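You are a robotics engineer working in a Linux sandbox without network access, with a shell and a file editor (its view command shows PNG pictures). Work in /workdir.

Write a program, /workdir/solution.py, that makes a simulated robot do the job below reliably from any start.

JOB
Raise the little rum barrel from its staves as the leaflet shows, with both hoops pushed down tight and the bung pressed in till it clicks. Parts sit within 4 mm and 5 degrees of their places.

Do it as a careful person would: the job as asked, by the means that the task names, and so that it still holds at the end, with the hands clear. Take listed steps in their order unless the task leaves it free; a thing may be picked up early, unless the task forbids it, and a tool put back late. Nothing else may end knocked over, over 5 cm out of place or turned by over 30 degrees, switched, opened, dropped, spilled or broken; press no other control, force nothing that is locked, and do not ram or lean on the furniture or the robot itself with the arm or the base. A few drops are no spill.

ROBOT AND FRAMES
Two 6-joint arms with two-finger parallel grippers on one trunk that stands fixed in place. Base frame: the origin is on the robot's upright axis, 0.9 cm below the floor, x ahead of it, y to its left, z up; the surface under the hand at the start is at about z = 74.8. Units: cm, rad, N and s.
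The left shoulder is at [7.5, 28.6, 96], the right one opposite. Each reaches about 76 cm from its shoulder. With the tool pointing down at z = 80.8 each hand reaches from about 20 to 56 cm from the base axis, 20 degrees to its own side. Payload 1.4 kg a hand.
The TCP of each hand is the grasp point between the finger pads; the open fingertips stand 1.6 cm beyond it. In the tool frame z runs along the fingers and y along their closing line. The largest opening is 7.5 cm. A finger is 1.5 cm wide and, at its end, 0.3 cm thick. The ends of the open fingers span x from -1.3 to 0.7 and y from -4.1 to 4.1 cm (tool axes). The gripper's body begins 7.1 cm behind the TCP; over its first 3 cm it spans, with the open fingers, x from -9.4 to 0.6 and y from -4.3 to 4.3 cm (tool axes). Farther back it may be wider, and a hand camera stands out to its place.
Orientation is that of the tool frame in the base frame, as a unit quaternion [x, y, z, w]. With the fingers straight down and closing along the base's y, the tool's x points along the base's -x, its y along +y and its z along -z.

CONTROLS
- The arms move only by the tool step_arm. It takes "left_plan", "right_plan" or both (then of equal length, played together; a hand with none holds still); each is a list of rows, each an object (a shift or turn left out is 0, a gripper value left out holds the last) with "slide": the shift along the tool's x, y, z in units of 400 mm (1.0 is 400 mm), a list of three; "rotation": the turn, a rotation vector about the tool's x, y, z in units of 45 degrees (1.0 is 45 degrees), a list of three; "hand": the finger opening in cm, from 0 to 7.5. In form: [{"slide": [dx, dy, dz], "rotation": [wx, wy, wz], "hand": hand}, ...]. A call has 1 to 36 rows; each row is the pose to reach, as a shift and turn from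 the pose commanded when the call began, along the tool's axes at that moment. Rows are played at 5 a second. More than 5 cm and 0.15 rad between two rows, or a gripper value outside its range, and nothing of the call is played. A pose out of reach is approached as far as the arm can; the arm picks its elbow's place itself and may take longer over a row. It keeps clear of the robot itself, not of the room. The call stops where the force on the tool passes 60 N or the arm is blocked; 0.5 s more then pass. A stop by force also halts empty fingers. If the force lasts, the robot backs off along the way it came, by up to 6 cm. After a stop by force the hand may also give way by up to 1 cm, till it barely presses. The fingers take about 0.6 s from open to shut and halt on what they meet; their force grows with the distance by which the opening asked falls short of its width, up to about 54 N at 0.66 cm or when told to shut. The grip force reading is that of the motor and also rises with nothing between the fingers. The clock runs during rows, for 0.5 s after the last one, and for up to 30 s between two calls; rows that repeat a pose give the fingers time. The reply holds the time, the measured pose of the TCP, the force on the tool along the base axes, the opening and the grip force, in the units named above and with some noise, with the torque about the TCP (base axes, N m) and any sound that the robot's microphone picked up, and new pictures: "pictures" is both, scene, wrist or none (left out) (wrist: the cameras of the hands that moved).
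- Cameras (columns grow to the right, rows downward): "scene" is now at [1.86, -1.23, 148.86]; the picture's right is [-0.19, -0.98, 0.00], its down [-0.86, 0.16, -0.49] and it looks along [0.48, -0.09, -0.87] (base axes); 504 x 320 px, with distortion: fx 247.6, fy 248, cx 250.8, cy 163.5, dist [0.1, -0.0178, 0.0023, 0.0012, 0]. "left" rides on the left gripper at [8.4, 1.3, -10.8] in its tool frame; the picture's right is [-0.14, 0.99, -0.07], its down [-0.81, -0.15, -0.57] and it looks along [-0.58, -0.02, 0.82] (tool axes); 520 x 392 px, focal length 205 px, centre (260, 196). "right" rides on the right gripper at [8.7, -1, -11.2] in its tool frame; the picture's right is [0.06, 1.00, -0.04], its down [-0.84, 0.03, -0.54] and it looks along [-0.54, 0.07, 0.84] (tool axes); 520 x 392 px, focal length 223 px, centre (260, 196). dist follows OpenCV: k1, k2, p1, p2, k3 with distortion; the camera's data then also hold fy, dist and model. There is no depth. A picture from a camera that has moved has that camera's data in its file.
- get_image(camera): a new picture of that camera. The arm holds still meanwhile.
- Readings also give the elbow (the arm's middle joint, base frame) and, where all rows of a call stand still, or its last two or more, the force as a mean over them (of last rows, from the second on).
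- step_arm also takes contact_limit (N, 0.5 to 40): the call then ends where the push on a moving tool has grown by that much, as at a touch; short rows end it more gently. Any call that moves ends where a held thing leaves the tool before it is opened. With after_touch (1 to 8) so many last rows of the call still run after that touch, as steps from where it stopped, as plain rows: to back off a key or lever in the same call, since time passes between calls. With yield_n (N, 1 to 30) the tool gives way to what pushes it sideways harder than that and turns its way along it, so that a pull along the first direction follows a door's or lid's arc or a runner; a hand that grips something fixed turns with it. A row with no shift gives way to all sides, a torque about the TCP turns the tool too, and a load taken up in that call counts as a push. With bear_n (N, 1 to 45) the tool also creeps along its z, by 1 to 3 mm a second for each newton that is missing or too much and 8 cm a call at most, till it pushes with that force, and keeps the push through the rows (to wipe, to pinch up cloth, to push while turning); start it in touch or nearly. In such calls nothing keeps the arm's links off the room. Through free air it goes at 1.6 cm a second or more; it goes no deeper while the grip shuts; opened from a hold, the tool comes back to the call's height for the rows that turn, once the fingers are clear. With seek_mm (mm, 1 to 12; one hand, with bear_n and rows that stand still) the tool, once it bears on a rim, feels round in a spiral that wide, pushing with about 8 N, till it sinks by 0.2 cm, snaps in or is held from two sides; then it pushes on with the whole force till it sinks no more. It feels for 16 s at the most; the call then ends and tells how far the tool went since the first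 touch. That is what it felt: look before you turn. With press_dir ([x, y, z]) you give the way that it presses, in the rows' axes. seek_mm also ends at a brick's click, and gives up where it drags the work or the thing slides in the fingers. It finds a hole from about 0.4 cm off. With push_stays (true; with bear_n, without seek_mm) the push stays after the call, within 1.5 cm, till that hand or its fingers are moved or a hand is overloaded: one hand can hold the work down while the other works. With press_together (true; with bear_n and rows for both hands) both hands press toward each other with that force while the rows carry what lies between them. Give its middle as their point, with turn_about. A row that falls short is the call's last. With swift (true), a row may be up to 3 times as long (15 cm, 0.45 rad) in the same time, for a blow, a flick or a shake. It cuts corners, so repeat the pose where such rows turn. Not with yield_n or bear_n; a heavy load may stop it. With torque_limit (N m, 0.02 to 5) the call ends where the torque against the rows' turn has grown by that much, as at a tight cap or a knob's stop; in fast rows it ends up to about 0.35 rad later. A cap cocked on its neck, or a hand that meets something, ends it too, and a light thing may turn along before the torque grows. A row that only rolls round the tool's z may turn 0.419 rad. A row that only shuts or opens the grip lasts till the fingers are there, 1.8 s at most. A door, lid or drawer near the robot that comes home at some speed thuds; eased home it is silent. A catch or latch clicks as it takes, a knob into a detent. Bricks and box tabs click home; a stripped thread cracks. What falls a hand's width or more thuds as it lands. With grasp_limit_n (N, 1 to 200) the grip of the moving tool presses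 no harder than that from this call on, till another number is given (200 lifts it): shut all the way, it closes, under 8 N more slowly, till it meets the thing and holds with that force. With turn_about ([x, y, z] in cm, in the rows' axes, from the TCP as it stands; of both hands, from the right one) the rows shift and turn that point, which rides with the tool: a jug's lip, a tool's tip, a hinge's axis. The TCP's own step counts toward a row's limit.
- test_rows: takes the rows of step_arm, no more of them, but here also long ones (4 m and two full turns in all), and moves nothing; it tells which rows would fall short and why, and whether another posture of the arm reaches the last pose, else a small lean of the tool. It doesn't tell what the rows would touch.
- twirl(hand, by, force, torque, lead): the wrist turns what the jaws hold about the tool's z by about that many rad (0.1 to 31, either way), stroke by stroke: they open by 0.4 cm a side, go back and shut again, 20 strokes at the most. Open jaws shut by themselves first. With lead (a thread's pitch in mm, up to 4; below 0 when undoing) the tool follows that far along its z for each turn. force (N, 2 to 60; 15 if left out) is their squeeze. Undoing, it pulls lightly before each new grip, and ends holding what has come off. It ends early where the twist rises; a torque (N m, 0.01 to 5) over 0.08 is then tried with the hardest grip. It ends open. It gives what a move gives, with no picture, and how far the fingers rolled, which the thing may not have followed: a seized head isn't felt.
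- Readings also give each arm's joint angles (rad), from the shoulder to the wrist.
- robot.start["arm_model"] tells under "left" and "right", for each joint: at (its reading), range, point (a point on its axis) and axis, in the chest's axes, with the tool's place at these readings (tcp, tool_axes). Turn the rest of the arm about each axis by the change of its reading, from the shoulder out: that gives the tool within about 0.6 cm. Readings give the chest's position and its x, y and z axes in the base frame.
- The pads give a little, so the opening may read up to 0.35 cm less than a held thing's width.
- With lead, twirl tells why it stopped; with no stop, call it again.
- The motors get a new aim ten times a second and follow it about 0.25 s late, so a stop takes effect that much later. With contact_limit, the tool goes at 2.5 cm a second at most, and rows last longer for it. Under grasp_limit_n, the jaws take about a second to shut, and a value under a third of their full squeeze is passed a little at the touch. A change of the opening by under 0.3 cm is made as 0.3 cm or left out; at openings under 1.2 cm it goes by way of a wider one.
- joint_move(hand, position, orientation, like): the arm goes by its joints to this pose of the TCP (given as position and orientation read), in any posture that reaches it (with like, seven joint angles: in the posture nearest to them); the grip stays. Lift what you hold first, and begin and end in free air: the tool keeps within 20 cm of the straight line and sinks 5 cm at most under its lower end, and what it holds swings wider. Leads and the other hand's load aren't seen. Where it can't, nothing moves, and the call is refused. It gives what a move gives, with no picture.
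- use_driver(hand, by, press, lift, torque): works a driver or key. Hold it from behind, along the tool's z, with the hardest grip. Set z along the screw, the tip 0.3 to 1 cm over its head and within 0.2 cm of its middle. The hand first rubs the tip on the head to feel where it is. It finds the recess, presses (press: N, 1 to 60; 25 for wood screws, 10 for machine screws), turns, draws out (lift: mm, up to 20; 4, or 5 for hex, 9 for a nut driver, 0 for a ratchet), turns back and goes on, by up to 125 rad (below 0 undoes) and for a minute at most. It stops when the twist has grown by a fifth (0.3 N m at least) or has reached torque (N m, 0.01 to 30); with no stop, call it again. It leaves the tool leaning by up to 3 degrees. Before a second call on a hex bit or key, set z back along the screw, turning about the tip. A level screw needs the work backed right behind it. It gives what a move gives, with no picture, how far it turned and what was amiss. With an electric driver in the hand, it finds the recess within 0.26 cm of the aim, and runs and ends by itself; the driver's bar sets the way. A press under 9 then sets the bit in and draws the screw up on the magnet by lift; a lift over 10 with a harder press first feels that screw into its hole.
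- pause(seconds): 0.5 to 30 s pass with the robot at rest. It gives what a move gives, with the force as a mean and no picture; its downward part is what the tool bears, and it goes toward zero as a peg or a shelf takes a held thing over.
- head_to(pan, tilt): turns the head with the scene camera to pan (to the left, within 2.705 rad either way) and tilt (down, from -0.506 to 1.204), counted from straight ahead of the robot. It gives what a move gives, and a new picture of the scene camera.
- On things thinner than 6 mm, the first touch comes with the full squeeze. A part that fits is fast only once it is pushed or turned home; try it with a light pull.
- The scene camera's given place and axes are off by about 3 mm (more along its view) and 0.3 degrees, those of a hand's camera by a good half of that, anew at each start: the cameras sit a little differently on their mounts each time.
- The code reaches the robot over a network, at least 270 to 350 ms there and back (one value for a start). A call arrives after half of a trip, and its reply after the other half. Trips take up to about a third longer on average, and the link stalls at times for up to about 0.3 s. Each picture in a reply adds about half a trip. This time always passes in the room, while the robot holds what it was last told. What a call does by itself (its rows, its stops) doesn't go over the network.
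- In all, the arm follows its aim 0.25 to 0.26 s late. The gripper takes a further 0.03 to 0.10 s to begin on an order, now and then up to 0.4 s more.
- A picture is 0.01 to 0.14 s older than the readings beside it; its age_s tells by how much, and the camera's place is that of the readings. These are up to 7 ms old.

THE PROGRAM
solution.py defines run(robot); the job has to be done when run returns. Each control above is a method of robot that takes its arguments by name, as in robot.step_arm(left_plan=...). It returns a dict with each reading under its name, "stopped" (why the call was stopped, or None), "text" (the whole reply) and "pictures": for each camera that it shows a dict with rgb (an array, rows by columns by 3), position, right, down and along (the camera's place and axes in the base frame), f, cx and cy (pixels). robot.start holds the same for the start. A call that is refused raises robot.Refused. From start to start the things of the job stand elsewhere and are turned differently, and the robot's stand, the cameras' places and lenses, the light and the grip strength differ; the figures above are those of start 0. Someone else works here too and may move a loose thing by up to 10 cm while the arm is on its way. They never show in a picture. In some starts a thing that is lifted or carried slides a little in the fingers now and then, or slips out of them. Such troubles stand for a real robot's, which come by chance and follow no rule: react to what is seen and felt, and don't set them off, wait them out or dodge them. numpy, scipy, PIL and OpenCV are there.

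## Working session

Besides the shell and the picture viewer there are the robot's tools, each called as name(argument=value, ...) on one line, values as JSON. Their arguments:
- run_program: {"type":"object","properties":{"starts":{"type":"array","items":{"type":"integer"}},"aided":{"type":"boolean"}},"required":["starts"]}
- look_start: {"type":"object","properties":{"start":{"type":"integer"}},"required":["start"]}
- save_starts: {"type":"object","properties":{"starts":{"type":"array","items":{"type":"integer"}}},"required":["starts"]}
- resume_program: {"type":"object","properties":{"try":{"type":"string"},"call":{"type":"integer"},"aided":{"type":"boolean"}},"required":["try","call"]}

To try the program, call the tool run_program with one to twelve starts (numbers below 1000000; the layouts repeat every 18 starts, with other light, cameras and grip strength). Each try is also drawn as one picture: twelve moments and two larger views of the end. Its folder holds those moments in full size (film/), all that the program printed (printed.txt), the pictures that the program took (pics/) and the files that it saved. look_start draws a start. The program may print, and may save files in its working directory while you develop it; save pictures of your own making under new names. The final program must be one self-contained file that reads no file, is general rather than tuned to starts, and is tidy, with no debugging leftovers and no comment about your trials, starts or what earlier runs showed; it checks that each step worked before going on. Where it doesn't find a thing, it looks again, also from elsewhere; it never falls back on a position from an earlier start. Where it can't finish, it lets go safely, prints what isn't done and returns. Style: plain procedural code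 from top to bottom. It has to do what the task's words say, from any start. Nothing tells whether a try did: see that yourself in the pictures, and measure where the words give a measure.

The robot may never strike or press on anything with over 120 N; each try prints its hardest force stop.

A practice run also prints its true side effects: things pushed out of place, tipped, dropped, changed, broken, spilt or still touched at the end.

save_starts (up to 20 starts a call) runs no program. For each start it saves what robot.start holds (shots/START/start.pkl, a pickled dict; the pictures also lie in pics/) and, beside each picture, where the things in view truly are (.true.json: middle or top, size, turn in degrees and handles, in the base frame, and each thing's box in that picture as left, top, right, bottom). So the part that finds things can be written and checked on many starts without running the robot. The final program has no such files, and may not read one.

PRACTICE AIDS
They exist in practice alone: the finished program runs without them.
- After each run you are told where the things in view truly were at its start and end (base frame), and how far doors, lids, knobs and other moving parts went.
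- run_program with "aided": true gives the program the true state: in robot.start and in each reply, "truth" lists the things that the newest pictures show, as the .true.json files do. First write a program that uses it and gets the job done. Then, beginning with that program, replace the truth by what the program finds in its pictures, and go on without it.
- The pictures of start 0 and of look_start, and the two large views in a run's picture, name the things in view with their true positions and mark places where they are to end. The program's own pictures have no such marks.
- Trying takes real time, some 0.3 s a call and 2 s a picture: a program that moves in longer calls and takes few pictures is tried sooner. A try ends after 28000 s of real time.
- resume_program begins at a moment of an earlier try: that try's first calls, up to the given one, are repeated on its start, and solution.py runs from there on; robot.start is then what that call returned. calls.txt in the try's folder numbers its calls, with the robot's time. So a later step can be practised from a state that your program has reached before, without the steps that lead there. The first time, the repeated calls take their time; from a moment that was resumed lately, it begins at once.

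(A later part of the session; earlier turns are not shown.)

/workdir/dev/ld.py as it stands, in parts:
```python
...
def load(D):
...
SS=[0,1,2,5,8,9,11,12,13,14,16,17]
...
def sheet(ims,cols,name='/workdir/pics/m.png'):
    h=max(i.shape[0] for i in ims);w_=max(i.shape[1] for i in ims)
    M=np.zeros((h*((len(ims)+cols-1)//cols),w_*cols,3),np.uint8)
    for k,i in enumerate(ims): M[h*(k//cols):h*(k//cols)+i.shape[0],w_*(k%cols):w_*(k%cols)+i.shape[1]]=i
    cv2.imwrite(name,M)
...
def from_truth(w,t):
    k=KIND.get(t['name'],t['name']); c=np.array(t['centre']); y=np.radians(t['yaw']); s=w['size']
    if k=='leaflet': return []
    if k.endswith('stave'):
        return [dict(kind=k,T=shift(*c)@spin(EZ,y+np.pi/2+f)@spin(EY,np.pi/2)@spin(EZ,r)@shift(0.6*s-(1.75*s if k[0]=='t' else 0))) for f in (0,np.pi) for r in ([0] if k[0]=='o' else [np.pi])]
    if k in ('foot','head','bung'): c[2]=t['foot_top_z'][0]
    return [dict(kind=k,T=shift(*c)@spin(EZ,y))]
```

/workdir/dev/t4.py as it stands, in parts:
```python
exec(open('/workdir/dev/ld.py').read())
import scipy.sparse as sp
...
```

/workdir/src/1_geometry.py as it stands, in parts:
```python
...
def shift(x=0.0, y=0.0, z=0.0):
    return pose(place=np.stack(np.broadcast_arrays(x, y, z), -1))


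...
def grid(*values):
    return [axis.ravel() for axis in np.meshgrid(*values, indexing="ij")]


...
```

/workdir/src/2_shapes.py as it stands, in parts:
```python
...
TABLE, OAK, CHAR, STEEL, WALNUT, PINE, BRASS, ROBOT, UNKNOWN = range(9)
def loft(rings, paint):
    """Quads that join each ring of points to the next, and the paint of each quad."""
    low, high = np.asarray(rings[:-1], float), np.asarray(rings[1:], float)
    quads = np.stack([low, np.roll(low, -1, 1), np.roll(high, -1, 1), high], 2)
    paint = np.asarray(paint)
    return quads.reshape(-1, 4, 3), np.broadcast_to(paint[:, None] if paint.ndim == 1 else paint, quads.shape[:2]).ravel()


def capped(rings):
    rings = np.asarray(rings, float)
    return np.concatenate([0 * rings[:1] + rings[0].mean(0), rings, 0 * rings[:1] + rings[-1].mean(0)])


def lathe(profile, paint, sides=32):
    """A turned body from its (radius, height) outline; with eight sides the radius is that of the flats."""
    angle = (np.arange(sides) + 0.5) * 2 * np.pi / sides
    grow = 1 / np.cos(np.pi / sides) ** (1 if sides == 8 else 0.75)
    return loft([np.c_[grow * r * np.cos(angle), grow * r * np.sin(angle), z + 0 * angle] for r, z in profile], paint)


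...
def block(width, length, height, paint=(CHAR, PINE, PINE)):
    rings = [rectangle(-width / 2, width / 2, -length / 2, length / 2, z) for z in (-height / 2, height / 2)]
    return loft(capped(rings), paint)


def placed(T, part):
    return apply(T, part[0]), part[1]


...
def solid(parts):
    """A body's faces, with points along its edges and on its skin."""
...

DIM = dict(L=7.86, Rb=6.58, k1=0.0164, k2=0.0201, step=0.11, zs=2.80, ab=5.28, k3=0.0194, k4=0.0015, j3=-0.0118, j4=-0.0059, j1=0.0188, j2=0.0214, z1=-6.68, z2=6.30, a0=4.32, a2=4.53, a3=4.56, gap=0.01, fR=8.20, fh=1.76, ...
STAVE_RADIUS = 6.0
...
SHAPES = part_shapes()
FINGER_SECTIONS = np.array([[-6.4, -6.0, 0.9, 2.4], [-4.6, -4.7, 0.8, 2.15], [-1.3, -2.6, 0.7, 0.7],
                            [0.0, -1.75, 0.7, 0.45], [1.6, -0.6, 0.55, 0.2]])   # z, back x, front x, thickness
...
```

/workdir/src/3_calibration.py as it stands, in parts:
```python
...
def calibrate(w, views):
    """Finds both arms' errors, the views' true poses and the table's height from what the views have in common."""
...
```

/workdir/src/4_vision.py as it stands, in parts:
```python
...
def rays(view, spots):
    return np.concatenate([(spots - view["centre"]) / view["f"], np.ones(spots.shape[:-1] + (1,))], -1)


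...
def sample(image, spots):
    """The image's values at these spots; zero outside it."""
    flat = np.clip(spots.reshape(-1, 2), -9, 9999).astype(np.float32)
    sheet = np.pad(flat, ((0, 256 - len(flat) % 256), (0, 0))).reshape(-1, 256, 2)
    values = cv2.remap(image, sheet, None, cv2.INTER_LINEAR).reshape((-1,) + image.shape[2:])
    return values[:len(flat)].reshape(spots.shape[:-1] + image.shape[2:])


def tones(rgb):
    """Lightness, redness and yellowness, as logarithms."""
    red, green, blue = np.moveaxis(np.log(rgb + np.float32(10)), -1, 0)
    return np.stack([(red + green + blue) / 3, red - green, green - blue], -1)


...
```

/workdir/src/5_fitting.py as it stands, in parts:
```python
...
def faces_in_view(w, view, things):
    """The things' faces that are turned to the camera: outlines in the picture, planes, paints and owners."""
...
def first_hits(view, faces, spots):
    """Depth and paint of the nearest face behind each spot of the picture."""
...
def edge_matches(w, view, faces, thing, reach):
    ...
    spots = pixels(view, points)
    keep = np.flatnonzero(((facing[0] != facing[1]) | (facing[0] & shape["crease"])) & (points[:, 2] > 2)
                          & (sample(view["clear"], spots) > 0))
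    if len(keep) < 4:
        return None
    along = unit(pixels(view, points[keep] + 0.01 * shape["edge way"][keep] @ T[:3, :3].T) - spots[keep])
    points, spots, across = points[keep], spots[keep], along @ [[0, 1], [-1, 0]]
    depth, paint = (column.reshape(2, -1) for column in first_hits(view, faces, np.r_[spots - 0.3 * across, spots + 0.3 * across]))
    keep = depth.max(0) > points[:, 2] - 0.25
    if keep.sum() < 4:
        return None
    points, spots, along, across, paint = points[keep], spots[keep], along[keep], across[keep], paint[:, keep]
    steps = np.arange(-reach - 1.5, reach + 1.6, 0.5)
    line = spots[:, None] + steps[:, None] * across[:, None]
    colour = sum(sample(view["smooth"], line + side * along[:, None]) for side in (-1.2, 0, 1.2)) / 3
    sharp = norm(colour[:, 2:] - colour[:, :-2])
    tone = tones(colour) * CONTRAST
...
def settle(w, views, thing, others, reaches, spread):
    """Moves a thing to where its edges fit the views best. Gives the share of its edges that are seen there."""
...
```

View /workdir/pics/m.png

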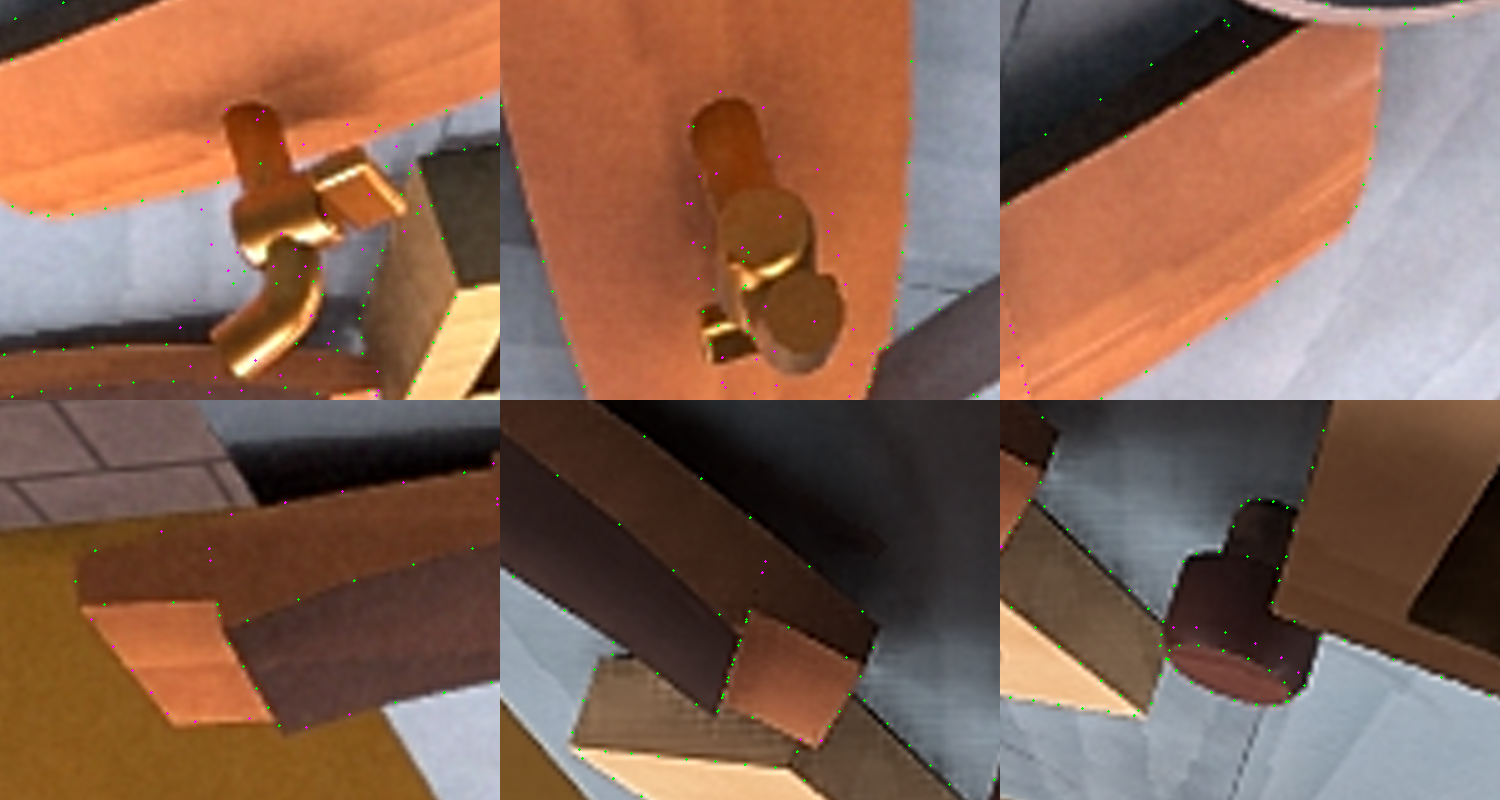

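```bash
cd /workdir && cp src/2_shapes.py dev/2_shapes_param.txt && python3 - <<'E'
s=open('src/2_shapes.py').read()
a=s.index('DIM = dict'); b=s.index('FINGER_SECTIONS =')
s=s[:a]+'''# A stave's sections: height from its middle, and how far its flat inside and round outside are from the barrel's axis.
STAVE_SECTIONS = np.array([[-7.86, 4.31, 5.5], [-6.67, 4.31, 5.77], [-5.2, 4.75, 6.05], [-3.5, 5.07, 6.31],
                           [-1.8, 5.23, 6.49], [0, 5.27, 6.58], [1.4, 5.21, 6.58], [2.76, 5.08, 6.5], [2.76, 5.08, 6.37],
                           [4.6, 4.73, 6.16], [6.28, 4.21, 5.86], [6.28, 4.55, 5.86], [7.86, 4.55, 5.48]])
STAVE_RADIUS, STAVE_END, STAVE_LEDGE, STAVE_STEP = 6.0, 7.86, 6.28, 2.76
GROOVE_HEIGHT, BAND_HEIGHT, BAND_RADIUS = 2.15, 4.92, 6.2
HOOPS = {"wide hoop": (6.55, 6.27, 1.76), "small hoop": (6.07, 5.69, 1.48)}   # lower radius, upper radius, height


def stave():
    """Its middle is at the origin; x points out of the barrel and z up it."""
    angle = np.linspace(-EIGHTH / 2, EIGHTH / 2, 5)
    rings = [np.c_[np.r_[outside * np.cos(angle), inside, inside] - STAVE_RADIUS,
                   np.r_[outside * np.sin(angle), inside * np.tan(angle[[-1, 0]])], [z] * 7]
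             for z, inside, outside in STAVE_SECTIONS]
    paint = np.full((len(rings) + 1, 7), OAK)
    paint[2:-3, 5] = CHAR
    return loft(capped(rings), paint)


def hoop(lower, upper, height):
    return lathe([(lower, 0), (upper, height), (upper - 0.17, height), (lower - 0.17, 0), (lower, 0)], STEEL)


SHAPES = {
    "oak stave": solid([stave()]),
    "tap stave": solid([stave(), placed(shift(1.7, 0, -3.2), block(2.8, 0.8, 0.8, BRASS)),
                        placed(shift(2.05, 0, -2.5), block(1.1, 1.3, 2.7, BRASS)),
                        placed(shift(3.45, 0, -3.7), block(1.2, 0.8, 1.7, BRASS))]),
    "foot": solid([lathe([(0, 0), (8.2, 0), (8.2, 1.77), (7.82, GROOVE_HEIGHT), (5.72, GROOVE_HEIGHT), (6.29, BAND_HEIGHT),
                          (6.1, BAND_HEIGHT), (5.55, GROOVE_HEIGHT), (4.2, GROOVE_HEIGHT)],
                         [WALNUT] * 4 + [STEEL] * 3 + [WALNUT]),
                   lathe([(4.23, GROOVE_HEIGHT), (4.23, 3.33), (0, 3.33)], OAK, 8)]),
    "wide hoop": solid([hoop(*HOOPS["wide hoop"])]),
    "small hoop": solid([hoop(*HOOPS["small hoop"])]),
    "head": solid([lathe([(1, 0), (4.49, 0), (4.48, 0.78), (1, 0.78)], OAK, 8),
                   lathe([(1.56, 0.78), (1.56, 2.23), (0.77, 2.23), (0.77, 0)], [OAK, OAK, CHAR], 16)]),
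    "bung": solid([lathe([(0, 0), (0.62, 0), (0.62, 1.3), (1.26, 1.3), (1.26, 2.6), (1.06, 2.8), (0, 2.8)], WALNUT, 16)]),
    "stave block": solid([block(7.45, 21.9, 3.05)]),
    "bung block": solid([block(5.87, 5.87, 2.08)])}

'''+s[b:]
open('src/2_shapes.py','w').write(s)
s=open('src/5_fitting.py').read()
a=s.index('            "index"'); b=s.index('            }',a)
s=s[:a].rstrip().rstrip(',')+s[b:].lstrip()
s=s.replace('keep = depth.max(0) > points[:, 2] - 0.25','keep = (depth.max(0) > points[:, 2] - 0.25) & (paint < BRASS).all(0)')
open('src/5_fitting.py','w').write(s)
s=open('dev/ld.py').read()
s=s.replace("('foot','head','bung')","('foot','head','bung','wide hoop','small hoop')")
open('dev/ld.py','w').write(s)
E
cat > dev/t5.py <<'E'
exec(open('/workdir/dev/ld.py').read())
out=[]
for s in SS:
    w,V,th=load(f'010_start{s}'); calibrate(w,V); pickle.dump((w,V,th),open(f'/tmp/cal{s}.pkl','wb'))
    w['size']=[t['size'][0] for t in th if t['name']=='barrel foot'][0]/16.4
    things=[];good=[];off=np.zeros(3)
    for t in th:
        c=from_truth(w,t)
        if not c: continue
        x=c[-1];x['T']=shift(*off)@x['T']; T0=x['T']; sc=settle(w,V,x,[],[12,8,5,3,2],[.05]*3+[2]*3)
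        if x['kind']=='foot': off=(x['T']-T0)[:3,3]
        things.append(x)
        if t['tilt'] in(0,87,91) and sc>.6 and not(t['tilt']==0 and x['kind'].endswith('stave')): good.append(x)
    for h in HANDS:
        D=[[] for _ in range(6)]
        for v in V:
            if v['hand']!=h: continue
            sp=np.c_[tuple(grid(np.arange(3,517,3.),np.arange(3,389,3.)))]; sp=sp[sample(v['clear'],sp)>0]
            sp=np.array_split(sp,20); FA,FG=faces_in_view(w,v,things),faces_in_view(w,v,good)
            for p in sp:
                d,m=first_hits(v,FA,p); dg,_=first_hits(v,FG,p); r=rays(v,p)@v['T'][:3,:3].T; X=v['T'][:3,3]+r*((w['table']-v['T'][2,3])/np.minimum(r[:,2],-1e-3))[:,None]
                ok=(d==dg)&((m!=TABLE)|(abs(X[:,:2]-things[0]['T'][:2,3])<[15,30]).all(1)); tn=tones(sample(v['smooth'],p))
                for k in range(6): D[k].append(tn[ok&(m==k)])
        D=[np.concatenate(d) for d in D]; g=np.median([v['grey'] for v in V if v['hand']==h],0); out.append((s,h,g,D))
        print('%2d'%s,h[0],len(good),' | '.join(' '.join('%3d'%(100*a) for a in x) for x in [g]+[np.median(d,0)-g if len(d) else g*0 for d in D]))
pickle.dump(out,open('/tmp/col.pkl','wb'))
E
time python3 dev/t5.py
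```

```text
 0 l 10 392  10  12 |  86 -18  -7 |  76  22  32 |  20   9   8 |  25  -6  -3 |  30  20  33 | 107   5  24
 0 r 10 387  21  14 |  88 -23  -9 |  85  22  34 |  24   9   6 |  20   4  11 |  46  15  22 | 109   5  24
 1 l 15 383   8  11 | 104 -19  -7 |  85  26  26 |  29  13   4 |  40 -10  -5 |  40  20  17 | 127   9  29
 1 r 15 375  19  11 | 110 -22 -10 |  93  21  19 |  36  10   0 |  40 -10  -6 |  47  15   9 | 129   5  22
 2 l 13 394   9  -1 |  94 -19  -3 |  76  30  40 |  23  18  16 |  33  -8   0 |  33  25  14 | 110  14  39
 2 r 13 402  16   7 |  94 -19  -6 |  74  27  29 |  24  17   9 |  30 -10  -5 |  31  26   6 | 115  12  28
 5 l 12 410   9   5 | 102 -17  -7 |  75  20  35 |  15   8  16 |  16  -5  -4 |  24  20   6 | 100  10  26
 5 r 12 411  19  10 |  97 -20  -7 |  73  20  23 |  16   9  12 |  21  -2  -5 |  33  15  -1 |  93  13  22
 8 l 14 416  14   1 |  98 -17  -6 |  69  26  47 |  12  15  21 |  29   1   0 |  35  24   9 | 114   4  30
 8 r 14 407  19   2 |  94 -18  -8 |  64  21  43 |   4  12  16 |  23  -8  -7 |  20  22   6 | 109   6  23
 9 l 11 392  12  12 | 109 -18 -10 |  86  20  26 |  27  11   9 |  30  -1  -4 |  42  15   2 | 119   9  25
 9 r 11 388  27  15 | 113 -21 -16 |  85  23  35 |  32  11   9 |  25  -7  -9 |  32  21   4 | 121  10  29
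11 l 13 395   5   2 |  81 -14  -1 |  68  26  50 |  11  16  27 |  34  -4   3 |  19  23  23 | 109  11  26
11 r 13 412  18   9 |  70 -19  -7 |  59  28  40 |   0  16  23 |  12   0  -2 |  17  19   9 | 105  11  20
12 l 12 408  12   7 |  98 -16  -6 |  81  21  36 |  16  14  21 |  32  -9  -6 |  23  14  18 | 100   5  16
12 r 12 386  13  16 | 100 -21 -11 |  80  18  41 |  17  13  25 |  48  -9  -7 |  45   8  13 | 131  11  18
13 l 12 390   9   2 | 113 -15  -2 |  91  33  43 |  28  21  16 |  42  -7   1 |  44  29  22 | 121  19  30
13 r 12 405  19   5 |  98 -18  -8 |  75  29  27 |   8  19   9 |  33   0  -2 |  47  19   6 | 101  17  20
14 l 12 390  17   9 | 102 -16 -12 |  84  23  37 |  22  13  11 |  29   0   0 |  45  15  14 | 116   6  19
14 r 12 366  22  20 | 124 -26 -15 | 100  22  48 |  37  10  13 |  52  -3   0 |  59  15  18 | 133   3  24
16 l 12 410   4  -1 |  62 -15   2 |  50  37  38 |  -6  23  16 |  14  -3   5 |   3  29  22 |  84  19  53
16 r 12 405  19   1 |  66 -15  -6 |  58  25  29 |  -1  17   9 |   9  -3  -2 |  13  20  12 |  92  12  41
17 l 11 390   8   7 | 107 -18  -9 |  90  28  26 |  32  13   4 |  27 -10  -7 |  38  23  13 | 116  10  25
17 r 11 397  13  13 | 105 -19 -10 |  84  22  24 |  24  11   3 |  28  -7  -5 |  42  15   8 | 105   7  24
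real	1m10.678s
user	1m11.651s
sys	0m5.036s
```

```bash
cd /workdir && cat > dev/t6.py <<'E'
exec(open('/workdir/dev/ld.py').read())
out=pickle.load(open('/tmp/col.pkl','rb')); COL=[(255,200,0),(0,120,255),(0,0,200),(200,200,200),(200,0,200),(0,255,255)]
ims=[]
for s,h,g,D in out[::2]:
    ref=np.median(D[0],0); im=np.zeros((250,500,3),np.uint8)
    for k in (0,4,3,1,2,5):
        d=(D[k]-ref)[np.random.permutation(len(D[k]))[:900]]
        for x,y in ((60+d[:,1]*220,200-d[:,2]*200),(310+d[:,1]*220,60-d[:,0]*100)): im[np.clip(y.astype(int),0,249),np.clip(x.astype(int),0,499)]=COL[k]
    im[0]=im[:,0]=80; ims.append(im)
sheet(ims,3)
for k in range(6):
    A=np.concatenate([(D[k]-np.median(D[0],0))[np.random.permutation(len(D[k]))[:900]] for s,h,g,D in out]); print(k,np.percentile(A,[16,50,84],axis=0).T.ravel())
E
python3 dev/t6.py
```

```text
0 [-0.18  0.    0.13 -0.02  0.    0.04 -0.01 -0.    0.02]
1 [-0.55 -0.2  -0.02  0.35  0.44  0.51  0.27  0.42  0.6 ]
2 [-0.91 -0.78 -0.65  0.29  0.33  0.39  0.13  0.2   0.31]
3 [-0.97 -0.67 -0.27  0.03  0.12  0.37 -0.01  0.04  0.21]
4 [-0.91 -0.63 -0.38  0.26  0.39  0.49  0.08  0.2   0.34]
5 [-0.57  0.13  0.31  0.23  0.29  0.36  0.27  0.34  0.45]
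```

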